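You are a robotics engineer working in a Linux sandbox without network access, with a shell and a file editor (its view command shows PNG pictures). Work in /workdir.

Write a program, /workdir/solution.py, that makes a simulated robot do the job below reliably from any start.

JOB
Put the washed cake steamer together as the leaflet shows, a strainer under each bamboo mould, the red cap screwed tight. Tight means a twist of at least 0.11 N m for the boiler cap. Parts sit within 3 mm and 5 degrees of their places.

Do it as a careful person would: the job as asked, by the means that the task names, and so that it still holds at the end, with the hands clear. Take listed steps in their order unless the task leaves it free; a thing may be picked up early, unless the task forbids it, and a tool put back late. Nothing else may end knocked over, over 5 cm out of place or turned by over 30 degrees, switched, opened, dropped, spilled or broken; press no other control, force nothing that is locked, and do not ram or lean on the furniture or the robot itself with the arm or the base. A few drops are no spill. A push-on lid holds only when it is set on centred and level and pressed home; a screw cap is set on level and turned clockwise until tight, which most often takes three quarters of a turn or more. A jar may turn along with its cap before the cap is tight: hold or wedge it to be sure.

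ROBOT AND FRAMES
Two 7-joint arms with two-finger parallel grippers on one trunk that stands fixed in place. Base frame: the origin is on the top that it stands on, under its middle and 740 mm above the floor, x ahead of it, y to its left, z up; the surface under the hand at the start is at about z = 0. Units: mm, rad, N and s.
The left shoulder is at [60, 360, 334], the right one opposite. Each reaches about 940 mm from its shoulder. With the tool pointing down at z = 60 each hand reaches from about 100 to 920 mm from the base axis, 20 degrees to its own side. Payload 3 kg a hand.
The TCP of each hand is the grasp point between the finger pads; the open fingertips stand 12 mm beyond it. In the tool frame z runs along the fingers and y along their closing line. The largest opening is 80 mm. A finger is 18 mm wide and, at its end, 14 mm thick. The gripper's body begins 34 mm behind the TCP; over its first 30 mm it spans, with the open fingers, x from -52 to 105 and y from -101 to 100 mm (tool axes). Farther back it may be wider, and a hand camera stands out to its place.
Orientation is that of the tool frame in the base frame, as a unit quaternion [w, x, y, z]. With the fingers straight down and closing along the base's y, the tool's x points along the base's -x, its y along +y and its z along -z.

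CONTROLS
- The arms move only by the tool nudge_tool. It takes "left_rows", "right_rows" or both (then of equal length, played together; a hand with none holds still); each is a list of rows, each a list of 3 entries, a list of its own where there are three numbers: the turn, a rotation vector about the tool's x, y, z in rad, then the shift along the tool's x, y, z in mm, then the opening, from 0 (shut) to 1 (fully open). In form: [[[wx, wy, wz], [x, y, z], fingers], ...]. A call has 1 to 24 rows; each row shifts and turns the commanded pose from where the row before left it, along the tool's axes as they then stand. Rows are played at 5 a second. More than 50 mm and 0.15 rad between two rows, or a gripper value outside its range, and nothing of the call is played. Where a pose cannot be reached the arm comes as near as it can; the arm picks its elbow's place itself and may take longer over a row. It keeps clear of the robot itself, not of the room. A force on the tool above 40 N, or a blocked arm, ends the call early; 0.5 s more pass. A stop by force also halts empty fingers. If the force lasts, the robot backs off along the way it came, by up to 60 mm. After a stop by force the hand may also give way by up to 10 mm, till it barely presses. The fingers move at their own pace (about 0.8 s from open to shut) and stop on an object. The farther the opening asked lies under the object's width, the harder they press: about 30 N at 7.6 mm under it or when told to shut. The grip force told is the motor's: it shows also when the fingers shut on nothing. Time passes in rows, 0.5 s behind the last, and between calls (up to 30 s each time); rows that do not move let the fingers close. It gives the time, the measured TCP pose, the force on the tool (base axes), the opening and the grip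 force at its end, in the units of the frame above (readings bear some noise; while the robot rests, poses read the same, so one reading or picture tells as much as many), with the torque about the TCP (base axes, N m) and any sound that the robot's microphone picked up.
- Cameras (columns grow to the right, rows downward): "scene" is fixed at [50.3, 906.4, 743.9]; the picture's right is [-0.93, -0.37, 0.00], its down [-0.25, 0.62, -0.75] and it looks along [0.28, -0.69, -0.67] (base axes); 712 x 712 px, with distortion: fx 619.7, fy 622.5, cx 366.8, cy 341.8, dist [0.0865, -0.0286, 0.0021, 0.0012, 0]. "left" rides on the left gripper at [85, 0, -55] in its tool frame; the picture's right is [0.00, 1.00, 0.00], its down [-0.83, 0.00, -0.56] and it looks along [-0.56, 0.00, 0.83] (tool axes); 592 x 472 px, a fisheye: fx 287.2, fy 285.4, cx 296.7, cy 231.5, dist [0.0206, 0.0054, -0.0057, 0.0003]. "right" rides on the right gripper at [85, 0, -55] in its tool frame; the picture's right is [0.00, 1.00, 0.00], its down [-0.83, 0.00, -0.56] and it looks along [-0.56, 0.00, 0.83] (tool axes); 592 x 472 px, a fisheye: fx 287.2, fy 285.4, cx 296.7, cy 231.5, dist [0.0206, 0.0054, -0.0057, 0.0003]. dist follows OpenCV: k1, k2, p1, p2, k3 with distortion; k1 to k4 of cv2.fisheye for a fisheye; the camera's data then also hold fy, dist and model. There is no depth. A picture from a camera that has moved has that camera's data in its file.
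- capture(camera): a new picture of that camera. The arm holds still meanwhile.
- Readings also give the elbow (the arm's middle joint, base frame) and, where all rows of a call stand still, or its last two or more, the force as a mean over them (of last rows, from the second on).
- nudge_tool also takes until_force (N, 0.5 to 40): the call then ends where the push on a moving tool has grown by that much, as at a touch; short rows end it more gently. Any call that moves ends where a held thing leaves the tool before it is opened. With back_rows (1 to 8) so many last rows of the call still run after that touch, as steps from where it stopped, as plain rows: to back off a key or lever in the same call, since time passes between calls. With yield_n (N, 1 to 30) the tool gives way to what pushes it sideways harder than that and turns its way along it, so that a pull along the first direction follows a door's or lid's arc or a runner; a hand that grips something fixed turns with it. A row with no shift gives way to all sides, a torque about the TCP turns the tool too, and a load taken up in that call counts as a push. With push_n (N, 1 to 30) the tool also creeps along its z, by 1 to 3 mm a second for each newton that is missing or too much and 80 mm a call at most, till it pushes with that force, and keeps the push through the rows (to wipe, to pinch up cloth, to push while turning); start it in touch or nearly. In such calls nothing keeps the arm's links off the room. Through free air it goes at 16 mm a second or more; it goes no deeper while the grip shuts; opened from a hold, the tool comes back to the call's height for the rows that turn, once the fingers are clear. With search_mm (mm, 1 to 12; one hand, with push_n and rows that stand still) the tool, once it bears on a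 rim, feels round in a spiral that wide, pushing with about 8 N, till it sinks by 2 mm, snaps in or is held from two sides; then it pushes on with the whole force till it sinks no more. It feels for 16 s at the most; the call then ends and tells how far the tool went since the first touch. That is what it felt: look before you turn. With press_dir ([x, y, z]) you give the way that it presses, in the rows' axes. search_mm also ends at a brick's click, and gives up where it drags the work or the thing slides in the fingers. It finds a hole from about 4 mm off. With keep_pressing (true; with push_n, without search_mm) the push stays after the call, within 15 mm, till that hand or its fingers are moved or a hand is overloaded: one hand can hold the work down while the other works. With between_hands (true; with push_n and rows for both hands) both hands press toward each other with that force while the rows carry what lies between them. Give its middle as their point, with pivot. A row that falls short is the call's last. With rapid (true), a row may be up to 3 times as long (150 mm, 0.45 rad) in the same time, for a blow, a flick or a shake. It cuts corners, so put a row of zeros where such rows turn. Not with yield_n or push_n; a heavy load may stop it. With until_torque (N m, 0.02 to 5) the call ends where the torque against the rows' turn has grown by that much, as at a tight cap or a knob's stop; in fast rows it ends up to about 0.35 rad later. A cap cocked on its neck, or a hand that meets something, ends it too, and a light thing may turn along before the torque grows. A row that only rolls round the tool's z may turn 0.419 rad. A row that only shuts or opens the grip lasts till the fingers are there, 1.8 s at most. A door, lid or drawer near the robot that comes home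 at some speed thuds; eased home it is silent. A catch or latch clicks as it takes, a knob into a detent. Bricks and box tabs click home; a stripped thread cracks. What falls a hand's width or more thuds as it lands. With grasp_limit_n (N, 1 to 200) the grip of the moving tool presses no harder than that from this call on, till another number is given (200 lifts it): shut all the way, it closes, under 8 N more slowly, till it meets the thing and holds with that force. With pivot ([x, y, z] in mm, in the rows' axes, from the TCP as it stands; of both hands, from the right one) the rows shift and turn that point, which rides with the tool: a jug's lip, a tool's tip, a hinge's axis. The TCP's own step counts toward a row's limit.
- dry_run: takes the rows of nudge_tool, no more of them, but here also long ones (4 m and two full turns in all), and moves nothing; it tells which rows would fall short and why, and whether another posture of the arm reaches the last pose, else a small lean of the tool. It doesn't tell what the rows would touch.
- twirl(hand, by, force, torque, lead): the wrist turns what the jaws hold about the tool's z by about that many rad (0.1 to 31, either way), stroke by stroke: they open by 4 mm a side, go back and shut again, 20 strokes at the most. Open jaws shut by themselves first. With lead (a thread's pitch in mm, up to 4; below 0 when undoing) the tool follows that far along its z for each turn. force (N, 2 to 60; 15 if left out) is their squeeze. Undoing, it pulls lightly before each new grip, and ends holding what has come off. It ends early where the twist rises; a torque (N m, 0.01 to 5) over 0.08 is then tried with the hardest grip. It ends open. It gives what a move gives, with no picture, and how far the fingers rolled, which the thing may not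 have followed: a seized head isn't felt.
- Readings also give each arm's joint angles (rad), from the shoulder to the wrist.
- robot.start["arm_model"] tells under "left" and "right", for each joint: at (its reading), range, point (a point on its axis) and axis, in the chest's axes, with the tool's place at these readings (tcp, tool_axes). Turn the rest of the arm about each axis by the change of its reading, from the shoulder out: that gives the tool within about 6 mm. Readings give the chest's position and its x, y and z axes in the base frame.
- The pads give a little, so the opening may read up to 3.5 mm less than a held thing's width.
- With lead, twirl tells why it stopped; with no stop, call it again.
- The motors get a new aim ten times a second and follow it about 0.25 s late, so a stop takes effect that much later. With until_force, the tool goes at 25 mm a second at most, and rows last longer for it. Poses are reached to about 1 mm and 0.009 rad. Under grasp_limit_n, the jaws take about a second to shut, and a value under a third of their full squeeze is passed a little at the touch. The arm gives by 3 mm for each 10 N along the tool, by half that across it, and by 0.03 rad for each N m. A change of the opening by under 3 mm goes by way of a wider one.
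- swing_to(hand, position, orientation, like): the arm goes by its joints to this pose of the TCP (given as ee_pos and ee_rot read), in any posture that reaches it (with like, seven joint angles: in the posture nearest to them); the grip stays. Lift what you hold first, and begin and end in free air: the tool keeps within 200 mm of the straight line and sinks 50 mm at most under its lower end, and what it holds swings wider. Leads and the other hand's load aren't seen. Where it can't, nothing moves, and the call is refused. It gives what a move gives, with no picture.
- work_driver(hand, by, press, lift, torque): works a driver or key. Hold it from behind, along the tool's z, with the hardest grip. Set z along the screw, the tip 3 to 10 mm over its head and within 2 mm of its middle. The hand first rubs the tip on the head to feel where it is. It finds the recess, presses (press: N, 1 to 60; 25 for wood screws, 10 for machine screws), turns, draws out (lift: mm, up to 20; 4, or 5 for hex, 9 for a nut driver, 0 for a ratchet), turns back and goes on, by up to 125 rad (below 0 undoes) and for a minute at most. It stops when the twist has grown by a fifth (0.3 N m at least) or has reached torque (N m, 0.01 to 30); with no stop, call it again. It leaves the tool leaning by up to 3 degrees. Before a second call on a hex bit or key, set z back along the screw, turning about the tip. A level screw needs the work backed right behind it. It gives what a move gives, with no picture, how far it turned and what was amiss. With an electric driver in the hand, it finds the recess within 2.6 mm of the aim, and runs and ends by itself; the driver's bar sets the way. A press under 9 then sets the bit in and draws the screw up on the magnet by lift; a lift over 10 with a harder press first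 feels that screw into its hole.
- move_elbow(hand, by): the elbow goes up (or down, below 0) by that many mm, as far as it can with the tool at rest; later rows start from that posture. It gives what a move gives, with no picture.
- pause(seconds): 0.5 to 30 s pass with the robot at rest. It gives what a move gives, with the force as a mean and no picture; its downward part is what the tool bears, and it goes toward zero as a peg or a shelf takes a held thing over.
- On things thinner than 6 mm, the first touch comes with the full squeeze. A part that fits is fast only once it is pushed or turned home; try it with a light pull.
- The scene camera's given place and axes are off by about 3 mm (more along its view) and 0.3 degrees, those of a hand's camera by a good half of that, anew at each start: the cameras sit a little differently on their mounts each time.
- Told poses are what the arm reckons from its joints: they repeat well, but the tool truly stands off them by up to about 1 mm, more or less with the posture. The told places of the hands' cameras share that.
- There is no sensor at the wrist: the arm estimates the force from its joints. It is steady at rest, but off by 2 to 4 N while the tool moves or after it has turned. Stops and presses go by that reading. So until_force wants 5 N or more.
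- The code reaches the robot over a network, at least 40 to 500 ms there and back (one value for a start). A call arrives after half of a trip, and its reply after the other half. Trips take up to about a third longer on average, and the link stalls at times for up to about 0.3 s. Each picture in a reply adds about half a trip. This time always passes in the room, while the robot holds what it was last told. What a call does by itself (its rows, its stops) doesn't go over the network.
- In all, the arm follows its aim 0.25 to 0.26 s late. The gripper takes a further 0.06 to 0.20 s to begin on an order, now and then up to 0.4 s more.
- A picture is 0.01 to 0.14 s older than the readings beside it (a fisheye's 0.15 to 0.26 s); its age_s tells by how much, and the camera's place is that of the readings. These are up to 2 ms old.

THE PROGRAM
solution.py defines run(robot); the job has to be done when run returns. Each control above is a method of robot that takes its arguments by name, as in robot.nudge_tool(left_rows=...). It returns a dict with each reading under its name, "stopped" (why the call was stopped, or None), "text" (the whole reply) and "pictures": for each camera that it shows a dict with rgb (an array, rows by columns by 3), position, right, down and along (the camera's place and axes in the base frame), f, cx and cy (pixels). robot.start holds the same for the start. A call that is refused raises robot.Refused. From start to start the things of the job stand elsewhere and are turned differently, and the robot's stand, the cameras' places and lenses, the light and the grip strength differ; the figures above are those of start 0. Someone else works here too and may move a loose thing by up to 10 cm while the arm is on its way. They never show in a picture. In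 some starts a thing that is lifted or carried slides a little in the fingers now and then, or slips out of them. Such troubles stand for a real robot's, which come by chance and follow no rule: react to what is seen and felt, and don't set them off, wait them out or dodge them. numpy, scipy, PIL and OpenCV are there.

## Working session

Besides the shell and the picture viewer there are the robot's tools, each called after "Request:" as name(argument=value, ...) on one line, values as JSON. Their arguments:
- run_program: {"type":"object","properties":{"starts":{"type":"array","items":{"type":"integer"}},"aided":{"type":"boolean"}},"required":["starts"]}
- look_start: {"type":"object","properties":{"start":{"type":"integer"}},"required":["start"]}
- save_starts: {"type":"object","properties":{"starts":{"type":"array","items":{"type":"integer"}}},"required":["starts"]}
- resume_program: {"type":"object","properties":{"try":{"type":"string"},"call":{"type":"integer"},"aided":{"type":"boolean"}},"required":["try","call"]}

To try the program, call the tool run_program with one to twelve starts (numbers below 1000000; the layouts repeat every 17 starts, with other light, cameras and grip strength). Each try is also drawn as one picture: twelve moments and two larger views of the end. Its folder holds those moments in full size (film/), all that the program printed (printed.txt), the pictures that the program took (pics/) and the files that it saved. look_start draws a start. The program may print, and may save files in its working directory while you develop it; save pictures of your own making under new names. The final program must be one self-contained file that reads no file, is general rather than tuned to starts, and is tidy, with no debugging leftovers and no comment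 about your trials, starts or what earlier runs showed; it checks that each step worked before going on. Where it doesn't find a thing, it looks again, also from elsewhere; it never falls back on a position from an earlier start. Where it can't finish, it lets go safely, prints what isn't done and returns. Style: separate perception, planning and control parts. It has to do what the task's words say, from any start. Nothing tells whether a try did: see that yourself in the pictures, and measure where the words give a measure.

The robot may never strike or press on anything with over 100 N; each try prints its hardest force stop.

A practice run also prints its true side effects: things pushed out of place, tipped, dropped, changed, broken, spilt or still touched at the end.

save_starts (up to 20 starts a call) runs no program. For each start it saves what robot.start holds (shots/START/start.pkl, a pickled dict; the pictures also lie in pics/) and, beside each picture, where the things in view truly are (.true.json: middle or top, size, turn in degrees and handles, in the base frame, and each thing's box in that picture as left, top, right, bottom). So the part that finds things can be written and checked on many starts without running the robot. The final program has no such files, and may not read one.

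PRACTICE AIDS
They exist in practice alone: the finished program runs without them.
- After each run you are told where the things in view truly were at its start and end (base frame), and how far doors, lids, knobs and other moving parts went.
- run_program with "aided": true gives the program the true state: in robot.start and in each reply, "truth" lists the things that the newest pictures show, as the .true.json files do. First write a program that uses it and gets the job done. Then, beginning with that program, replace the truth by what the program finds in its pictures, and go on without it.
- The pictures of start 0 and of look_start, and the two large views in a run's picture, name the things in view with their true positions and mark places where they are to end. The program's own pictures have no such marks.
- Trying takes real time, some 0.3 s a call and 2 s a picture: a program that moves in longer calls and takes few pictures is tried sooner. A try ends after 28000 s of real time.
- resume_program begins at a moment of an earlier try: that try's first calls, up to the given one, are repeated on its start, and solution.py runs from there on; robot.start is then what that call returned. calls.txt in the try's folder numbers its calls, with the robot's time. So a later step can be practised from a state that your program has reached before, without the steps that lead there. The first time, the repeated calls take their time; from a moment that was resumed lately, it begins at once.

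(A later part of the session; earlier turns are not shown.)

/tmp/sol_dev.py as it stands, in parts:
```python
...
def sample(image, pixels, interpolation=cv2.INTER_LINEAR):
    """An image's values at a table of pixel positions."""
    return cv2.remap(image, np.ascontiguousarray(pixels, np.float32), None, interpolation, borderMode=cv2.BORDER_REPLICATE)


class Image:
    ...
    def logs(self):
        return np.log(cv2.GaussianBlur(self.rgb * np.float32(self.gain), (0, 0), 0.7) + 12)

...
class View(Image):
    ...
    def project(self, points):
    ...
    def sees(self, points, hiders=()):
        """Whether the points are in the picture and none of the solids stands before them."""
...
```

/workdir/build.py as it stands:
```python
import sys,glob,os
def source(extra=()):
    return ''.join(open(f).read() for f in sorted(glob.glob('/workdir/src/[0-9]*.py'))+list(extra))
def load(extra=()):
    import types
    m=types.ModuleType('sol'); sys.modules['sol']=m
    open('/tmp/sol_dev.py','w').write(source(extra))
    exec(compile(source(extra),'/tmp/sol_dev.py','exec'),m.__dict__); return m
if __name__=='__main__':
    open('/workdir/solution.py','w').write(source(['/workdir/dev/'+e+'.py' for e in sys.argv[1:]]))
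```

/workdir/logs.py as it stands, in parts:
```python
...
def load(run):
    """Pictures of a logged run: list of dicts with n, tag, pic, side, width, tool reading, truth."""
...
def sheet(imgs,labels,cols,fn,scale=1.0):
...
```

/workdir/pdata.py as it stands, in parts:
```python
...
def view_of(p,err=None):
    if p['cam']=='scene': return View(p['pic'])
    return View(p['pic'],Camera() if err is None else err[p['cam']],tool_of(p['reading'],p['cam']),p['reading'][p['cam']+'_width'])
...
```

Request:
run_program(starts=[70,71,73,74,76,77], aided=true)

```text
start 70: the program ran to its end; ended at 2372 s after 322 calls; force stops 0; side effects: none; picture: runs/016_start70/film.png
truly, at the start (base frame, mm): nozzle plate middle [409.0, 249.0, 26.0], turned 177.0 degrees; steam strainer middle [228.0, 209.0, 14.0], turned 93.0 degrees; bamboo mould middle [447.0, -533.0, 42.0], turned -18.0 degrees; steam strainer middle [113.0, 232.0, 10.0], turned -72.0 degrees; bamboo mould middle [385.0, -438.0, 42.0], turned -86.0 degrees; steam strainer middle [149.0, -24.0, 10.0], turned 64.0 degrees; bamboo mould middle [144.0, -100.0, 38.0], turned -13.0 degrees; steam strainer middle [154.0, 35.0, 10.0], turned 48.0 degrees; bamboo mould middle [238.0, -417.0, 42.0], turned -134.0 degrees; boiler cap middle [201.0, -175.0, 9.0], turned -175.0 degrees; steamer leaflet middle [670.0, -87.0, 133.0], turned -91.0 degrees; mould tray middle [339.0, -406.0, 7.0], turned -87.0 degrees; steamer boiler middle [335.0, -75.0, 57.0], turned -90.0 degrees
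truly, at the end (base frame, mm): nozzle plate middle [409.0, 249.0, 26.0], turned 177.0 degrees; steam strainer middle [228.0, 209.0, 14.0], turned 93.0 degrees; bamboo mould middle [447.0, -533.0, 42.0], turned -18.0 degrees; steam strainer middle [113.0, 232.0, 10.0], turned -72.0 degrees; bamboo mould middle [385.0, -438.0, 42.0], turned -86.0 degrees; steam strainer middle [149.0, -24.0, 10.0], turned 64.0 degrees; bamboo mould middle [144.0, -100.0, 38.0], turned -13.0 degrees; steam strainer middle [154.0, 35.0, 10.0], turned 48.0 degrees; bamboo mould middle [238.0, -417.0, 42.0], turned -134.0 degrees; boiler cap middle [365.0, -170.0, 18.0], turned -137.0 degrees
truly, parts that move: hall door lever turns from 0 (shut) to 40 (open) degrees: -0 at the start, -0 to -0 on the way, -0 at the end
#38 DROP cap [ 450.5 -320.1   98.3] 85.0
#40 Trouble: the cap has left the fingers
#51 Trouble: the cap is no longer where it was
#103 Trouble: the cap has not screwed down tight
#119 Trouble: the cap has not screwed down tight
#135 Trouble: the cap has not screwed down tight
#151 Trouble: the cap has not screwed down tight
#220 Trouble: the cap is no longer where it was
#269 Trouble: no cap is to be found
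#321 Trouble: no cap is to be found
#322 Not done: cap not fitted, nozzle plate not fitted, strainer not fitted, strainer not fitted, strainer not fitted, strainer not fitted, mould not fitted, mould not fitted, mould not fitted, mould not fitted, cap not tight
cpu 963 s

start 71: the program ran to its end; ended at 550 s after 262 calls; force stops 0; side effects: none; picture: runs/016_start71/film.png
truly, at the start (base frame, mm): nozzle plate middle [348.0, 392.0, 26.0], turned 173.0 degrees; steam strainer middle [180.0, 117.0, 10.0], turned -149.0 degrees; bamboo mould middle [346.0, -200.0, 42.0], turned 138.0 degrees; steam strainer middle [268.0, 285.0, 14.0], turned -92.0 degrees; bamboo mould middle [493.0, -387.0, 42.0], turned 100.0 degrees; steam strainer middle [450.0, 228.0, 14.0], turned 77.0 degrees; bamboo mould middle [169.0, -43.0, 38.0], turned 74.0 degrees; steam strainer middle [280.0, 560.0, 10.0], turned 38.0 degrees; bamboo mould middle [303.0, -345.0, 42.0], turned 111.0 degrees; boiler cap middle [407.0, -422.0, 13.0], turned -96.0 degrees; steamer leaflet middle [645.0, 72.0, 133.0], turned -89.0 degrees; steamer boiler middle [335.0, 25.0, 57.0], turned -90.0 degrees; mould tray middle [355.0, -295.0, 7.0], turned -90.0 degrees
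truly, at the end (base frame, mm): nozzle plate middle [348.0, 392.0, 26.0], turned 173.0 degrees; steam strainer middle [180.0, 117.0, 10.0], turned -149.0 degrees; bamboo mould middle [346.0, -200.0, 42.0], turned 138.0 degrees; steam strainer middle [268.0, 285.0, 14.0], turned -92.0 degrees; bamboo mould middle [493.0, -387.0, 42.0], turned 100.0 degrees; steam strainer middle [450.0, 228.0, 14.0], turned 77.0 degrees; bamboo mould middle [169.0, -43.0, 38.0], turned 74.0 degrees; steam strainer middle [280.0, 560.0, 10.0], turned 38.0 degrees; bamboo mould middle [303.0, -345.0, 42.0], turned 111.0 degrees; boiler cap middle [336.0, -74.0, 122.0], turned -34.0 degrees
#30 DROP cap [ 469.6 -250.3  153.5] 100.0
#32 Trouble: the cap has left the fingers
#96 Trouble: the cap sits 8 mm high, 3 mm aside and leans by 1 degrees
#129 Trouble: the cap sits 9 mm high, 2 mm aside and leans by 1 degrees
#162 Trouble: the cap sits 8 mm high, 2 mm aside and leans by 2 degrees
#195 Trouble: the cap sits 7 mm high, 1 mm aside and leans by 0 degrees
#228 Trouble: the cap sits 5 mm high, 1 mm aside and leans by 1 degrees
#261 Trouble: the cap sits 5 mm high, 1 mm aside and leans by 1 degrees
#262 Not done: cap not fitted, nozzle plate not fitted, strainer not fitted, strainer not fitted, strainer not fitted, strainer not fitted, mould not fitted, mould not fitted, mould not fitted, mould not fitted, cap not tight
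cpu 214 s

start 73: the program ran to its end; ended at 1193 s after 490 calls; force stops 0; side effects: none; picture: runs/016_start73/film.png
truly, at the start (base frame, mm): nozzle plate middle [411.0, 352.0, 26.0], turned -90.0 degrees; steam strainer middle [189.0, 464.0, 14.0], turned 6.0 degrees; bamboo mould middle [475.0, 4.0, 38.0], turned -35.0 degrees; steam strainer middle [202.0, 368.0, 14.0], turned 178.0 degrees; bamboo mould middle [467.0, -412.0, 42.0], turned -16.0 degrees; steam strainer middle [212.0, 262.0, 14.0], turned 58.0 degrees; bamboo mould middle [324.0, -228.0, 42.0], turned -155.0 degrees; steam strainer middle [154.0, 6.0, 10.0], turned -143.0 degrees; bamboo mould middle [204.0, -257.0, 42.0], turned 97.0 degrees; boiler cap middle [309.0, -319.0, 13.0], turned -112.0 degrees; steamer leaflet middle [670.0, 45.0, 133.0], turned -91.0 degrees; mould tray middle [323.0, -319.0, 7.0], turned -94.0 degrees; steamer boiler middle [335.0, 25.0, 57.0], turned -90.0 degrees
truly, at the end (base frame, mm): nozzle plate middle [334.0, 60.0, 109.0], turned 89.0 degrees; steam strainer middle [291.0, 2.0, 110.0], turned -98.0 degrees; bamboo mould middle [378.0, 118.0, 138.0], turned -12.0 degrees; bamboo mould middle [293.0, 119.0, 138.0], turned 89.0 degrees; steam strainer middle [293.0, 119.0, 110.0], turned 90.0 degrees; bamboo mould middle [291.0, 2.0, 138.0], turned -139.0 degrees; steam strainer middle [374.0, 1.0, 110.0], turned -105.0 degrees; bamboo mould middle [375.0, 1.0, 138.0], turned 60.0 degrees; boiler cap middle [331.0, -76.0, 111.0], turned 51.0 degrees
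#35 DROP cap [ 339.7 -360.   123.8] 85.0
#37 Trouble: the cap has left the fingers
#183 DROP strainer [390.4 359.4  96.6] 85.0
#185 Trouble: the strainer has left the fingers
#354 DROP mould [389.4 269.9  84.8] 85.0
#356 Trouble: the mould has left the fingers
#490 The steamer is put together.
cpu 312 s

start 74: the program ran to its end; ended at 2353 s after 435 calls; force stops 0; side effects: none; picture: runs/016_start74/film.png
truly, at the start (base frame, mm): nozzle plate middle [420.0, 345.0, 26.0], turned -90.0 degrees; steam strainer middle [316.0, 552.0, 10.0], turned 152.0 degrees; bamboo mould middle [491.0, -33.0, 38.0], turned 38.0 degrees; steam strainer middle [152.0, 115.0, 10.0], turned 154.0 degrees; bamboo mould middle [275.0, -355.0, 42.0], turned 92.0 degrees; steam strainer middle [196.0, 372.0, 14.0], turned 61.0 degrees; bamboo mould middle [460.0, -269.0, 42.0], turned -75.0 degrees; steam strainer middle [282.0, 397.0, 14.0], turned -95.0 degrees; bamboo mould middle [384.0, -382.0, 42.0], turned -16.0 degrees; boiler cap middle [202.0, -247.0, 13.0], turned 68.0 degrees; steamer leaflet middle [657.0, -24.0, 133.0], turned -85.0 degrees; mould tray middle [355.0, -295.0, 7.0], turned -90.0 degrees; steamer boiler middle [335.0, 25.0, 57.0], turned -90.0 degrees
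truly, at the end (base frame, mm): nozzle plate middle [333.0, 60.0, 109.0], turned -91.0 degrees; steam strainer middle [395.0, 360.0, 20.0], turned -91.0 degrees; bamboo mould middle [491.0, -33.0, 38.0], turned 38.0 degrees; steam strainer middle [376.0, 117.0, 110.0], turned 133.0 degrees; bamboo mould middle [275.0, -355.0, 42.0], turned 92.0 degrees; steam strainer middle [290.0, 3.0, 110.0], turned 98.0 degrees; bamboo mould middle [460.0, -269.0, 42.0], turned -75.0 degrees; steam strainer middle [374.0, 2.0, 110.0], turned -49.0 degrees; bamboo mould middle [384.0, -382.0, 42.0], turned -16.0 degrees; boiler cap middle [331.0, -76.0, 111.0], turned -28.0 degrees
#26 Trouble: the cap is no longer where it was
#44 DROP cap [ 330.1 -230.7  153.7] 100.0
#46 Trouble: the cap has left the fingers
#160 DROP strainer [390.4 449.9 151.3] 100.0
#162 Trouble: the strainer has left the fingers
#173 Trouble: the strainer is no longer where it was
#199 Trouble: the strainer is no longer where it was
#221 Trouble: the strainer is no longer where it was
#343 Trouble: no strainer is to be found
#392 Trouble: no strainer is to be found
#434 Trouble: no way to grip the strainer
#434 Trouble: no way to grip the strainer
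#434 Trouble: no way to grip the strainer
#434 Trouble: no way to grip the strainer
#434 Trouble: no way to grip the strainer
#435 Not done: strainer not fitted, mould not fitted, mould not fitted, mould not fitted, mould not fitted
cpu 1782 s

start 76: the program ran to its end; ended at 507 s after 217 calls; force stops 0; side effects: none; picture: runs/016_start76/film.png
truly, at the start (base frame, mm): nozzle plate middle [420.0, 345.0, 26.0], turned -90.0 degrees; steam strainer middle [308.0, 426.0, 14.0], turned 78.0 degrees; bamboo mould middle [479.0, -293.0, 42.0], turned -53.0 degrees; steam strainer middle [255.0, 338.0, 14.0], turned 139.0 degrees; bamboo mould middle [483.0, -414.0, 42.0], turned -172.0 degrees; steam strainer middle [122.0, 116.0, 10.0], turned -95.0 degrees; bamboo mould middle [323.0, -311.0, 42.0], turned 92.0 degrees; steam strainer middle [486.0, 84.0, 10.0], turned -20.0 degrees; bamboo mould middle [319.0, -416.0, 42.0], turned 42.0 degrees; boiler cap middle [254.0, -203.0, 13.0], turned -120.0 degrees; steamer leaflet middle [662.0, 18.0, 133.0], turned -91.0 degrees; mould tray middle [337.0, -300.0, 7.0], turned -94.0 degrees; steamer boiler middle [335.0, 25.0, 57.0], turned -90.0 degrees
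truly, at the end (base frame, mm): nozzle plate middle [420.0, 345.0, 26.0], turned -90.0 degrees; steam strainer middle [308.0, 426.0, 14.0], turned 78.0 degrees; bamboo mould middle [479.0, -293.0, 42.0], turned -53.0 degrees; steam strainer middle [255.0, 338.0, 14.0], turned 139.0 degrees; bamboo mould middle [483.0, -414.0, 42.0], turned -172.0 degrees; steam strainer middle [122.0, 116.0, 10.0], turned -95.0 degrees; bamboo mould middle [323.0, -311.0, 42.0], turned 92.0 degrees; steam strainer middle [486.0, 84.0, 10.0], turned -20.0 degrees; bamboo mould middle [319.0, -416.0, 42.0], turned 42.0 degrees; boiler cap middle [337.0, -74.0, 122.0], turned -121.0 degrees
#33 DROP cap [ 390.1 -210.1  152.8] 85.0
#35 Trouble: the cap has left the fingers
#45 Trouble: the cap is no longer where it was
#84 Trouble: the cap sits 6 mm high, 1 mm aside and leans by 2 degrees
#117 Trouble: the cap sits 7 mm high, 1 mm aside and leans by 2 degrees
#150 Trouble: the cap sits 7 mm high, 2 mm aside and leans by 0 degrees
#183 Trouble: the cap sits 6 mm high, 1 mm aside and leans by 2 degrees
#216 Trouble: the cap sits 7 mm high, 2 mm aside and leans by 1 degrees
#217 Not done: cap not fitted, nozzle plate not fitted, strainer not fitted, strainer not fitted, strainer not fitted, strainer not fitted, mould not fitted, mould not fitted, mould not fitted, mould not fitted, cap not tight
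cpu 218 s

start 77: the program ran to its end; ended at 567 s after 254 calls; force stops 0; side effects: none; picture: runs/016_start77/film.png
truly, at the start (base frame, mm): nozzle plate middle [420.0, 245.0, 26.0], turned -90.0 degrees; steam strainer middle [240.0, 110.0, 14.0], turned 150.0 degrees; bamboo mould middle [210.0, -279.0, 42.0], turned -171.0 degrees; steam strainer middle [95.0, -17.0, 10.0], turned -78.0 degrees; bamboo mould middle [473.0, -425.0, 42.0], turned 147.0 degrees; steam strainer middle [499.0, -98.0, 10.0], turned -65.0 degrees; bamboo mould middle [474.0, -174.0, 38.0], turned 171.0 degrees; steam strainer middle [176.0, -32.0, 10.0], turned -53.0 degrees; bamboo mould middle [332.0, -485.0, 42.0], turned -93.0 degrees; boiler cap middle [160.0, -113.0, 9.0], turned -30.0 degrees; steamer leaflet middle [660.0, -96.0, 133.0], turned -94.0 degrees; steamer boiler middle [335.0, -75.0, 57.0], turned -90.0 degrees; mould tray middle [328.0, -405.0, 7.0], turned -89.0 degrees
truly, at the end (base frame, mm): nozzle plate middle [420.0, 245.0, 26.0], turned -90.0 degrees; steam strainer middle [240.0, 110.0, 14.0], turned 150.0 degrees; bamboo mould middle [210.0, -279.0, 42.0], turned -171.0 degrees; steam strainer middle [95.0, -17.0, 10.0], turned -78.0 degrees; bamboo mould middle [473.0, -425.0, 42.0], turned 147.0 degrees; steam strainer middle [499.0, -98.0, 10.0], turned -65.0 degrees; bamboo mould middle [474.0, -174.0, 38.0], turned 171.0 degrees; steam strainer middle [176.0, -32.0, 10.0], turned -53.0 degrees; bamboo mould middle [332.0, -485.0, 42.0], turned -93.0 degrees; boiler cap middle [337.0, -175.0, 122.0], turned -152.0 degrees
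#36 DROP cap [279.8 170.4  78.2] 85.0
#38 Trouble: the cap has left the fingers
#77 Trouble: the cap sits 7 mm high, 2 mm aside and leans by 1 degrees
#113 Trouble: the cap sits 7 mm high, 1 mm aside and leans by 2 degrees
#146 Trouble: the cap sits 7 mm high, 2 mm aside and leans by 2 degrees
#176 Trouble: the left arm fell short: out of reach
#219 Trouble: the cap sits 7 mm high, 1 mm aside and leans by 2 degrees
#252 Trouble: the cap sits 7 mm high, 1 mm aside and leans by 2 degrees
#254 Not done: cap not fitted, nozzle plate not fitted, strainer not fitted, strainer not fitted, strainer not fitted, strainer not fitted, mould not fitted, mould not fitted, mould not fitted, mould not fitted, cap not tight
cpu 202 s
```

```bash
cd /workdir && export OMP_NUM_THREADS=1 OPENBLAS_NUM_THREADS=1; cat m17.py; for s in 71 76; do echo == $s; awk '/DROP cap/{f=1} f' runs/016_start$s/trace.txt | head -75 | grep -v "swing\|nudge" | cut -c1-220; done
```

```text
from pdata import *
st,P=logs.load(sys.argv[1])
ns=list(map(int,sys.argv[2:]))
Q=[p for p in P if p['n'] in ns]
logs.sheet([p['pic']['rgb'] for p in Q],[f"{p['n']} {p['tag']}" for p in Q],3 if len(Q)<10 else 4,'my/a.png',0.85 if len(Q)<10 else 0.66)
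== 71
>>> DROP cap [ 469.6 -250.3  153.5] 100.0
>>> Trouble: the cap has left the fingers
  #38 t0 search/views_over/shots_over captu r  
      locate cap [338.2 -70.5 114.2] lean 5.5 moved [3.1 3.  2.7] e0.23 c0.00 v0.90 s0.14 err [-139.4  172.2  100.1] (true tilt 90)
      strangers cap [ 480.7 -245.9    3.4] lean 0.1 moved [ 0.1  0.1 -0.6] e0.39 c0.63 v1.00 s0.49 err [  2.7  -3.9 -10.6] (true tilt 90)
      strangers cap [ 473.8 -249.1   22.4] lean 90.0 moved [-0.9 -0.1 -0.1] e0.72 c0.54 v1.00 s0.65 err [ 2.1 -0.5 -0.6] (true tilt 90)
  #43 t0 put_aside/take/look captu l  
      locate cap [ 472.  -245.2   21.8] lean 91.2 moved [-1.8  3.8 -0.5] e0.85 c0.78 v1.00 s0.82 err [ 0.4  3.1 -1.3] (true tilt 90)
  #44 t0 do/put_aside/take dry_r l  every row is in reach
  #47 t0 put_aside/take/look captu l  
      locate cap [ 472.3 -246.4   22.8] lean 90.4 moved [ 0.3 -1.1  0.9] e0.77 c0.53 v1.00 s0.68 err [ 0.7  1.9 -0.3] (true tilt 90)
  #52 t0 set_down/bring/look captu l  
      in_hand cap [ 474.5 -248.1  106.6] lean 90.0 moved [-0.   1.5 -0.5] e0.60 c0.66 v0.93 s0.63 err [1.7 2.5 0.6] (true tilt 90)
      in_hand cap [ 472.  -251.   104.4] lean 97.9 moved [-2.5 -1.4 -0.6] e0.50 c0.92 v0.96 s0.67 err [-0.9 -0.5 -2.8] (true tilt 90)
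  #56 t0 put_aside/set_down/look captu l  
      in_hand cap [ 506.6 -184.4  113.8] lean 31.1 moved [-0.4  1.7  0.2] e0.71 c0.72 v0.92 s0.71 err [-0.8  0.6  2.5] (true tilt 149)
      in_hand cap [ 506.4 -185.5   99.3] lean 32.0 moved [ -0.6   0.5 -12.3] e0.62 c0.95 v1.00 s0.75 err [ -1.   -0.6 -12. ] (true tilt 149)
  #61 t0 set_down/release/look captu l  
  #63 t0 set_down/release/look captu l  
      locate cap [ 474.6 -244.9    5.5] lean 0.6 moved [3.7 5.1 1.5] e0.89 c0.84 v1.00 s0.87 err [-0.4  0.2  1.5] (true tilt 180)
  #65 t0 do/take/look captu l  
      locate cap [ 474.8 -245.8    6.6] lean 0.6 moved [ 0.2 -0.8  1.1] e0.82 c0.76 v1.00 s0.79 err [-0.2 -0.7  2.6] (true tilt 180)
  #66 t0 work/do/take dry_r l  every row is in reach
  #69 t0 do/take/look captu l  
      locate cap [ 474.1 -245.7    6.8] lean 0.6 moved [-0.6  0.   0.2] e0.74 c0.77 v1.00 s0.76 err [-0.8 -0.7  2.8] (true tilt 180)
  #74 t0 fit_on/bring/look captu l  
      in_hand cap [ 473.8 -243.5  109.3] lean 0.6 moved [-0.3  1.  -0.9] e0.63 c0.85 v0.89 s0.72 err [-1.1  0.5  1.3] (true tilt 180)
      in_hand cap [ 473.9 -243.3  109.1] lean 1.7 moved [-0.2  1.1  0.8] e0.65 c0.85 v0.89 s0.73 err [-0.8  0.7  1.1] (true tilt 180)
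  #76 t0 fit_on/over_seat/look captu l  
      in_hand cap [358.9 -79.9 167.4] lean 0.3 moved [-0.1  0.2 -1.1] e0.67 c0.94 v0.90 s0.78 err [-1.1  0.1  1.4] (true tilt 179)
      in_hand cap [359.5 -80.1 166.8] lean 0.2 moved [ 0.4 -0.1  0.4] e0.69 c0.94 v0.89 s0.79 err [-0.5 -0.1  0.8] (true tilt 179)
      locate_seat neck_shape [334.5 -74.8   0.1] yaw -90.0 moved [-0.6 -1.3  0.1] e0.79 c0.92 v1.00 s0.84
  #78 t0 fit_on/over_seat/look captu l  
      in_hand cap [335.1 -75.1 168.3] lean 0.4 moved [ 0.1 -0.2 -0.3] e0.70 c0.95 v0.89 s0.80 err [-0.9  0.8  1.3] (true tilt 179)
      in_hand cap [335.3 -75.2 168.1] lean 0.6 moved [ 0.3 -0.3  1.6] e0.71 c0.95 v0.90 s0.81 err [-0.6  0.8  1.1] (true tilt 179)
      locate_seat neck_shape [334.4 -74.6  -0.8] yaw -90.0 moved [-0.1  0.2 -0.9] e0.78 c0.79 v1.00 s0.79
  #80 t0 fit_on/over_seat/look captu l  
      in_hand cap [333.9 -75.  123.1] lean 0.6 moved [-0.5  0.2 -0. ] e0.69 c0.93 v0.88 s0.79 err [-1.   1.   1.1] (true tilt 179)
      in_hand cap [333.8 -75.  123.1] lean 0.6 moved [-0.5  0.2  2. ] e0.69 c0.93 v0.88 s0.79 err [-1.1  1.   1.1] (true tilt 179)
      locate_seat neck_shape [334.7 -74.7  -1.5] yaw -90.0 moved [ 0.2 -0.1 -0.7] e0.78 c0.77 v1.00 s0.78
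== 76
>>> DROP cap [ 390.1 -210.1  152.8] 85.0
>>> Trouble: the cap has left the fingers
  #37 t0 search/views_over/shots_over captu l  
      locate cap [333.7 -79.  104.2] lean 2.1 moved [-1.5 -4.2 -7.3] e0.36 c0.00 v1.00 s0.22 err [-24.  120.8 100.2] (true tilt 180)
      strangers cap [ 360.4 -201.     4.8] lean 1.6 moved [-0.6 -0.6  0.8] e0.83 c0.91 v1.00 s0.87 err [ 2.5 -1.3  0.8] (true tilt 180)
      strangers cap [ 369.8 -198.6   22.7] lean 95.4 moved [-0.   0.3  0.2] e0.34 c0.91 v1.00 s0.57 err [ 3.  -0.1  8.8] (true tilt 180)
      strangers cap [ 361.2 -200.5   25.2] lean 178.9 moved [ 0.2 -0.1  3.2] e0.88 c0.89 v1.00 s0.88 err [ 3.2 -0.3  3.2] (true tilt 180)
      strangers strainer [222.   17.7   0.2] lean 0.0 moved [-1.   0.1  0.2] e0.59 c0.59 v0.12 s0.42 err [100.  -98.3  -0.3] (true tilt 0)
  #41 t0 put_aside/take/look captu l  
      locate cap [ 361.6 -203.5   24.2] lean 178.4 moved [ 0.4 -3.  -1. ] e0.84 c0.70 v1.00 s0.78 err [ 3.5 -3.2  2.2] (true tilt 180)
  #42 t0 do/put_aside/take dry_r l  every row is in reach
  #45 t0 put_aside/take/look captu l  
      locate cap [ 361.  -204.6   23.7] lean 179.4 moved [-0.6 -1.1 -0.5] e0.10 c0.00 v1.00 s0.06 err [-66.    1.5   1.7] (true tilt 180)
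>>> Trouble: the cap is no longer where it was
  #50 t0 search/views_over/shots_over captu l  
      locate cap [331.9 -78.7 104.5] lean 1.5 moved [-3.4 -3.9 -7. ] e0.32 c0.00 v1.00 s0.19 err [-95.2 127.  100.5] (true tilt 180)
      strangers cap [ 427.4 -208.1    4.9] lean 6.4 moved [-0.8  0.5  0.9] e0.83 c0.95 v1.00 s0.88 err [ 1.4 -2.   0.9] (true tilt 180)
      strangers cap [ 434.4 -206.2   22.2] lean 90.7 moved [-0.7  0.8 -0.3] e0.24 c0.96 v1.00 s0.53 err [-1.4 -2.   9.1] (true tilt 180)
      strangers cap [236.4  39.4  19.4] lean 90.4 moved [0.2 1.  0.9] e0.61 c0.61 v0.22 s0.51 err [-190.5  254.4    6.3] (true tilt 180)
      strangers cap [ 427.1 -208.7   23.7] lean 178.8 moved [-1.1 -0.1  1.7] e0.81 c0.88 v1.00 s0.84 err [ 0.1 -2.5  1.8] (true tilt 180)
  #53 t0 do/take/look captu l  
      locate cap [ 426.4 -206.6    5.2] lean 6.4 moved [-1.1  1.6  0.3] e0.76 c0.85 v1.00 s0.79 err [ 0.4 -0.5  1.1] (true tilt 180)
  #54 t0 work/do/take dry_r l  every row is in reach
  #57 t0 do/take/look captu l  
      locate cap [ 426.4 -205.5    5. ] lean 6.3 moved [ 0.   1.  -0.2] e0.65 c0.87 v1.00 s0.73 err [0.4 0.6 0.9] (true tilt 180)
  #62 t0 fit_on/bring/look captu l  
      in_hand cap [ 427.8 -207.8  109.4] lean 6.2 moved [ 0.2 -0.1 -0.1] e0.53 c0.78 v0.92 s0.63 err [0.8 1.2 0.3] (true tilt 180)
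      in_hand cap [ 427.8 -207.7  108.7] lean 6.0 moved [0.2 0.1 1.2] e0.55 c0.86 v0.94 s0.68 err [ 0.7  1.  -0.4] (true tilt 180)
  #64 t0 fit_on/over_seat/look captu l  
      in_hand cap [323.4 -96.  168.9] lean 0.5 moved [ 0.3  0.3 -0.3] e0.48 c0.65 v0.90 s0.55 err [1.3 1.  0.9] (true tilt 174)
      in_hand cap [323.3 -95.8 168.2] lean 4.4 moved [0.2 0.5 0.9] e0.60 c0.64 v0.92 s0.61 err [0.9 0.7 0.2] (true tilt 174)
      locate_seat neck_shape [335.6 -73.7  -0.5] yaw -89.8 moved [ 0.4  1.1 -0.5] e0.82 c0.92 v1.00 s0.86
  #66 t0 fit_on/over_seat/look captu l  
      in_hand cap [335.9 -74.  168.4] lean 0.2 moved [ 0.4 -0.4  0.2] e0.57 c0.75 v0.93 s0.64 err [ 0.9  0.1 -0.6] (true tilt 175)
      in_hand cap [335.5 -74.6 168.2] lean 0.7 moved [ 0.1 -1.1  2. ] e0.57 c0.74 v0.93 s0.63 err [ 0.4 -0.6 -0.8] (true tilt 175)
      locate_seat neck_shape [335.5 -73.8  -1.2] yaw -89.8 moved [-0.1 -0.1 -0.7] e0.79 c0.96 v1.00 s0.86
  #68 t0 fit_on/over_seat/look captu l  
      in_hand cap [335.2 -73.8 122.7] lean 0.4 moved [0.2 0.3 0.4] e0.52 c0.71 v0.92 s0.60 err [ 1.2  1.2 -0.3] (true tilt 175)
      in_hand cap [335.5 -73.7 122.9] lean 0.7 moved [0.4 0.4 2.6] e0.52 c0.71 v0.91 s0.60 err [ 1.5  1.4 -0.1] (true tilt 175)
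      locate_seat neck_shape [335.5 -73.8  -1.2] yaw -89.8 moved [-0.  0.  0.] e0.78 c0.95 v1.00 s0.85
  #72 t0 fit_on/over_seat/look captu l  
      in_hand cap [334.6 -73.9 122.2] lean 0.3 moved [-0.5  0.1 -0.1] e0.57 c0.70 v0.91 s0.62 err [0.6 1.1 0.2] (true tilt 176)
      in_hand cap [335.  -73.8 122.4] lean 1.2 moved [-0.2  0.2  2.2] e0.58 c0.69 v0.91 s0.63 err [0.8 1.2 0.4] (true tilt 176)
      locate_seat neck_shape [335.7 -73.3  -0.7] yaw -89.8 moved [0.2 0.5 0.5] e0.75 c0.89 v1.00 s0.80
  #76 t0 fit_on/over_seat/look captu l  
      in_hand cap [335.5 -73.6 122.4] lean 0.6 moved [ 0.2 -0.2 -0.3] e0.60 c0.70 v0.92 s0.64 err [ 0.4  0.4 -0.6] (true tilt 176)
```

```bash
cd /workdir && export OMP_NUM_THREADS=1 OPENBLAS_NUM_THREADS=1; cat > m38.py <<'EOF'
"""crops of a kind of thing round its true place: m38.py kindname tiltlow tilthigh max runs..."""
from pdata import *
name,lo,hi,mx=sys.argv[1],float(sys.argv[2]),float(sys.argv[3]),int(sys.argv[4]); ims=[];labs=[]
for run in sys.argv[5:]:
    st,P=logs.load(run); mine=[]
    for p in P:
        if p['cam']=='scene': continue
        for t in p['truth'] or []:
            if name in t['name'] and lo<=t['tilt']<=hi:
                v=view_of(p); c=np.array(t['centre'],float); d=np.linalg.norm(c-v.position)
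                if d>400 or not v.sees(c[None])[0]: continue
                px=v.project(c[None])[0]; h=287*(34 if 'mould' not in name else 60)/d; g=np.stack(np.meshgrid(*[np.linspace(-h,h,150)]*2),-1)+px
                mine.append((sample(v.rgb,g,cv2.INTER_CUBIC),f"{run[-2:]}#{p['n']} d{d:.0f} t{t['tilt']:.0f}"))
    for k in np.unique(np.linspace(0,len(mine)-1,mx).astype(int)) if mine else []: ims.append(mine[k][0]); labs.append(mine[k][1])
logs.sheet(ims,labs,10,'my/a.png')
EOF
python3 m38.py cap 60 180 14 016_start70 016_start71 016_start73 016_start74 016_start76 016_start77; cp my/a.png my/b.png;  python3 m38.py cap 0 10 10 016_start70 016_start71 016_start73 016_start74 016_start76 016_start77
```

```text
(no output)
```

View /workdir/my/b.png

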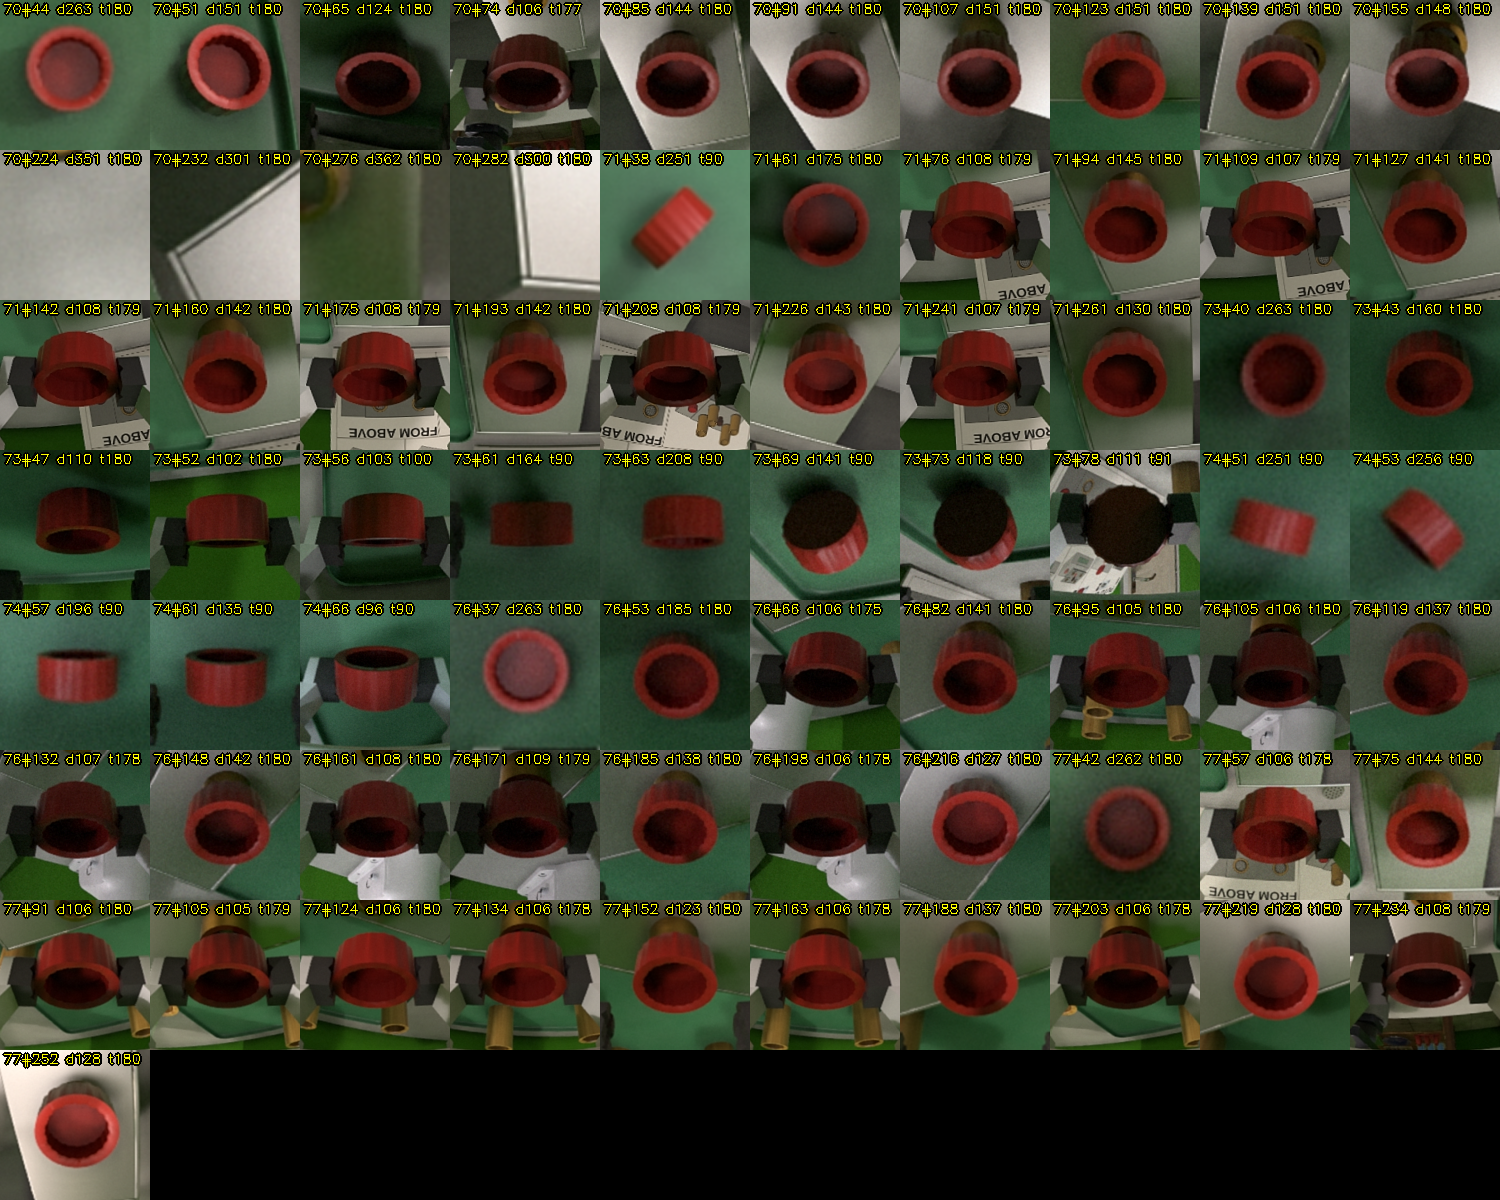

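View /workdir/my/a.png

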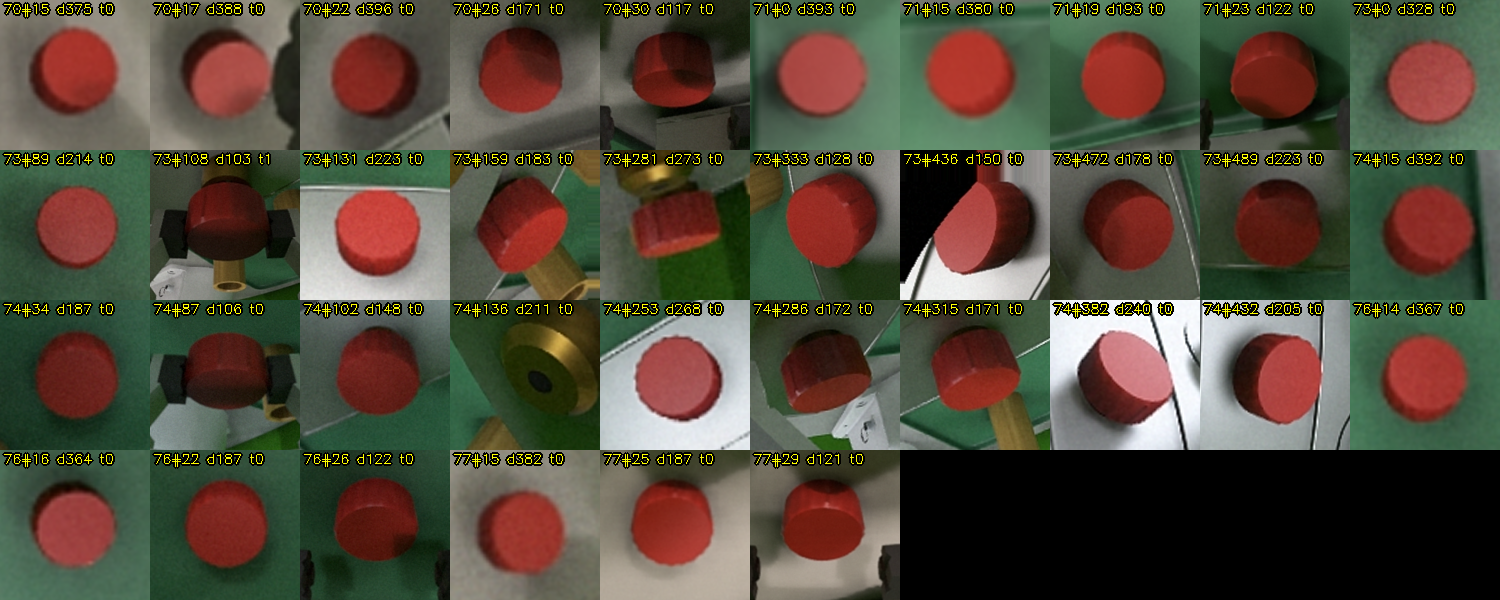

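```bash
cd /workdir && export OMP_NUM_THREADS=1 OPENBLAS_NUM_THREADS=1; python3 m38.py strainer 60 180 30 016_start73 016_start74; for s in 74; do echo == $s; awk '/DROP strainer/{f=1} f' runs/016_start$s/trace.txt | head -120 | grep -v "swing\|nudge\|strangers cap\|strangers mould" | cut -c1-200; done
```

```text
== 74
>>> DROP strainer [390.4 449.9 151.3] 100.0
>>> Trouble: the strainer has left the fingers
  #166 t0 search/views_over/shots_over captu l  
      locate strainer [373.9   1.2 102.3] lean 0.0 moved [0. 0. 0.] e0.00 c0.00 v0.00 s0.00 err [ 221.9 -113.8  101.8] (true tilt 0)
      locate strainer [289.9   2.2 102.1] lean 0.0 moved [0. 0. 0.] e0.00 c0.00 v0.00 s0.00 err [ 137.9 -112.8  101.6] (true tilt 0)
      locate strainer [375.2 117.2 102.1] lean 0.0 moved [0. 0. 0.] e0.00 c0.00 v0.00 s0.00 err [223.2   2.2 101.6] (true tilt 0)
      locate strainer [291.2 118.2 101.8] lean 0.0 moved [0. 0. 0.] e0.00 c0.00 v0.00 s0.00 err [139.2   3.2 101.3] (true tilt 0)
      strangers strainer [419.  341.7   4.4] lean 3.2 moved [-0.1  0.3  0.4] e0.87 c0.87 v1.00 s0.87 err [ 0.  -1.8 -0.1] (true tilt 180)
      strangers strainer [418.7 343.7  25.7] lean 176.7 moved [-0.4  2.3  2.7] e0.87 c0.87 v1.00 s0.87 err [-0.2 -0.8  2.2] (true tilt 180)
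  #169 t0 do/take/look captu l  
      locate strainer [419.3 342.    4.1] lean 2.8 moved [ 0.3  0.3 -0.3] e0.61 c0.21 v1.00 s0.45 err [ 0.4 -1.5 -0.4] (true tilt 180)
  #170 t0 work/do/take dry_r l  every row is in reach
  #173 t0 do/take/look captu l  
      locate strainer [419.1 342.5   3.7] lean 2.7 moved [-0.2  0.5 -0.4] e0.37 c0.17 v1.00 s0.29 err [ 0.1 -1.1 -0.8] (true tilt 180)
>>> Trouble: the strainer is no longer where it was
  #178 t0 search/views_over/shots_over captu l  
      locate strainer [373.9   1.2 102.3] lean 0.0 moved [0. 0. 0.] e0.00 c0.00 v0.00 s0.00 err [ 221.9 -113.8  101.8] (true tilt 0)
      locate strainer [289.9   2.2 102.1] lean 0.0 moved [0. 0. 0.] e0.00 c0.00 v0.00 s0.00 err [ 137.9 -112.8  101.6] (true tilt 0)
      locate strainer [378.2 120.   92.3] lean 3.9 moved [ 3.   2.7 -9.8] e0.41 c0.41 v0.77 s0.41 err [ -40.6 -223.4   87.8] (true tilt 180)
      locate strainer [294.4 119.5  91.8] lean 2.5 moved [  3.2   1.3 -10. ] e0.38 c0.38 v0.76 s0.38 err [142.8   4.5  91.3] (true tilt 0)
      strangers strainer [416.9 342.1   3.3] lean 1.7 moved [-2.3  0.7 -0.7] e0.86 c-0.10 v1.00 s0.48 err [-2.3 -1.8 -1.2] (true tilt 180)
      strangers strainer [418.8 342.8  26.6] lean 179.9 moved [-0.4  1.4  3.6] e0.93 c0.93 v1.00 s0.93 err [-0.2 -1.2  3.1] (true tilt 180)
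  #181 t0 put_aside/take/look captu l  
      locate strainer [421.2 345.8  25.4] lean 179.8 moved [ 2.4  3.1 -1.2] e0.58 c0.58 v1.00 s0.58 err [2.2 1.9 1.9] (true tilt 180)
  #182 t0 do/put_aside/take dry_r l  every row is in reach
  #185 t0 put_aside/take/look captu l  
      locate strainer [419.4 344.6  22.6] lean 179.2 moved [-1.8 -1.3 -2.8] e0.49 c0.49 v1.00 s0.49 err [ 0.5  0.6 -0.9] (true tilt 180)
  #190 t0 set_down/bring/look captu l  
      in_hand strainer [419.4 342.5 131.5] lean 179.8 moved [-0.   0.3 -0. ] e0.65 c0.65 v0.79 s0.65 err [0.4 0.6 0. ] (true tilt 180)
      in_hand strainer [419.4 342.5 131.5] lean 179.7 moved [-0.   0.3  1.9] e0.66 c0.66 v0.79 s0.66 err [ 0.3  0.5 -0. ] (true tilt 180)
  #192 t0 put_aside/set_down/look captu l  
      in_hand strainer [447.4 339.4 124.9] lean 105.1 moved [ 1.3 -0.6  0.2] e0.56 c0.56 v0.79 s0.56 err [ 0.3 -0.6  0.5] (true tilt 105)
      in_hand strainer [447.5 339.2 124.6] lean 105.1 moved [ 1.3 -0.8  1.9] e0.57 c0.57 v0.81 s0.57 err [ 0.3 -0.9  0.1] (true tilt 105)
  #197 t0 set_down/release/look captu l  
  #199 t0 set_down/release/look captu l  
      locate strainer [388.9 338.2  19.8] lean 90.4 moved [-11.9  -1.3  -0.2] e0.37 c0.37 v1.00 s0.37 err [-2.6 -0.8  5.8] (true tilt 180)
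>>> Trouble: the strainer is no longer where it was
  #201 t0 search/views_over/shots_over captu l  
      locate strainer [373.9   1.2 102.3] lean 0.0 moved [0. 0. 0.] e0.00 c0.00 v0.00 s0.00 err [ 221.9 -113.8  101.8] (true tilt 0)
      locate strainer [289.9   2.2 102.1] lean 0.0 moved [0. 0. 0.] e0.00 c0.00 v0.00 s0.00 err [ 137.9 -112.8  101.6] (true tilt 0)
      locate strainer [372.6 120.6  93. ] lean 4.9 moved [-2.6  3.4 -9.1] e0.45 c0.45 v0.79 s0.45 err [  -9.7 -218.7   88.5] (true tilt 180)
      locate strainer [294.1 120.2  91.3] lean 3.4 moved [  2.9   2.  -10.6] e0.42 c0.42 v0.76 s0.42 err [142.5   5.5  90.7] (true tilt 0)
      strangers strainer [380.4 338.6   3.1] lean 1.3 moved [-2.6  0.7 -0.9] e0.85 c-0.02 v1.00 s0.50 err [-1.9 -1.4 -1.4] (true tilt 180)
      strangers strainer [232.  101.7  -0.5] lean 0.5 moved [ 1.  -0.2 -0.5] e0.51 c0.51 v0.30 s0.46 err [ 80.  -13.2  -1. ] (true tilt 0)
      strangers strainer [382.4 339.1  26.6] lean 179.6 moved [-0.5  1.2  3.6] e0.94 c0.94 v1.00 s0.94 err [ 0.3 -0.9  3.1] (true tilt 180)
      strangers strainer [234.4 105.   18.5] lean 179.7 moved [-0.6  1.1 -0.5] e0.58 c0.58 v0.26 s0.50 err [ 82.4 -10.1  -1. ] (true tilt 0)
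  #203 t0 put_aside/take/look captu l  
      locate strainer [385.8 339.8  25.4] lean 179.4 moved [ 3.4  0.7 -1.2] e0.78 c0.78 v1.00 s0.78 err [ 3.7 -0.2  1.9] (true tilt 180)
  #204 t0 do/put_aside/take dry_r l  every row is in reach
  #207 t0 put_aside/take/look captu l  
      locate strainer [383.9 339.9  22.6] lean 179.2 moved [-1.9  0.1 -2.8] e0.69 c0.69 v1.00 s0.69 err [ 1.8 -0.  -0.9] (true tilt 180)
  #212 t0 set_down/bring/look captu l  
      in_hand strainer [381.3 339.6 132.3] lean 179.6 moved [-0.8  1.1  0.1] e0.75 c0.75 v0.83 s0.75 err [ 1.2  0.6 -0.2] (true tilt 180)
      in_hand strainer [379.1 339.5 131.2] lean 176.1 moved [-3.  1.  1.] e0.74 c0.74 v0.83 s0.74 err [-0.2  0.5 -1.3] (true tilt 180)
  #214 t0 put_aside/set_down/look captu l  
      in_hand strainer [447.  340.2 123.8] lean 104.7 moved [ 1.1 -0.1 -0.3] e0.58 c0.58 v0.85 s0.58 err [ 0.8 -0.8  0.4] (true tilt 105)
      in_hand strainer [447.1 340.1 123.2] lean 104.6 moved [ 1.2 -0.2  1.1] e0.56 c0.56 v0.86 s0.56 err [ 0.9 -0.9 -0.2] (true tilt 105)
  #219 t0 set_down/release/look captu l  
  #221 t0 set_down/release/look captu l  
      locate strainer [404.2 351.   20. ] lean 89.4 moved [ 3.7 11.1 -0. ] e0.31 c0.31 v1.00 s0.31 err [-0.3 -9.   0.1] (true tilt 90)
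>>> Trouble: the strainer is no longer where it was
  #223 t0 search/views_over/shots_over captu l  
      locate strainer [373.9   1.2 102.3] lean 0.0 moved [0. 0. 0.] e0.00 c0.00 v0.00 s0.00 err [ 221.9 -113.8  101.8] (true tilt 0)
      locate strainer [289.9   2.2 102.1] lean 0.0 moved [0. 0. 0.] e0.00 c0.00 v0.00 s0.00 err [ 137.9 -112.8  101.6] (true tilt 0)
      locate strainer [378.1 120.2  92.1] lean 2.6 moved [  2.9   2.9 -10. ] e0.41 c0.41 v0.76 s0.41 err [226.3   5.5  91.6] (true tilt 0)
      locate strainer [294.8 120.1  91.4] lean 4.6 moved [  3.5   1.9 -10.5] e0.41 c0.41 v0.76 s0.41 err [143.2   5.7  90.8] (true tilt 0)
      strangers strainer [234.4 104.5  -0.9] lean 1.1 moved [-1.2  1.9 -0.9] e0.53 c0.53 v0.28 s0.47 err [ 82.3 -10.3  -1.4] (true tilt 0)
      strangers strainer [238.6 110.2  18.3] lean 179.7 moved [-1.   1.6 -0.7] e0.51 c0.51 v0.30 s0.46 err [86.6 -4.8 -1.2] (true tilt 0)
  #225 t0 search/views_over/shots_over captu l  
      locate strainer [373.9   1.2 102.3] lean 0.0 moved [0. 0. 0.] e0.00 c0.00 v0.00 s0.00 err [ 221.9 -113.8  101.8] (true tilt 0)
      locate strainer [289.9   2.2 102.1] lean 0.0 moved [0. 0. 0.] e0.00 c0.00 v0.00 s0.00 err [ 137.9 -112.8  101.6] (true tilt 0)
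      locate strainer [373.2 120.7  93.2] lean 1.4 moved [-2.   3.5 -9. ] e0.38 c0.38 v0.78 s0.38 err [221.5   5.7  92.7] (true tilt 0)
      locate strainer [289.4 119.5 101.9] lean 1.3 moved [-1.9  1.4  0.1] e0.33 c0.33 v0.53 s0.33 err [137.2   4.4 101.4] (true tilt 0)
      strangers strainer [231.2 101.4  -1.3] lean 1.0 moved [ 3.9 -1.4 -1.3] e0.50 c0.50 v0.29 s0.45 err [ 79.3 -13.5  -1.8] (true tilt 0)
      strangers strainer [235.9 106.7  18.3] lean 179.9 moved [-1.4  1.9 -0.7] e0.58 c0.58 v0.27 s0.50 err [83.9 -8.3 -1.2] (true tilt 0)
  #227 t0 search/views_over/shots_over captu l  
```

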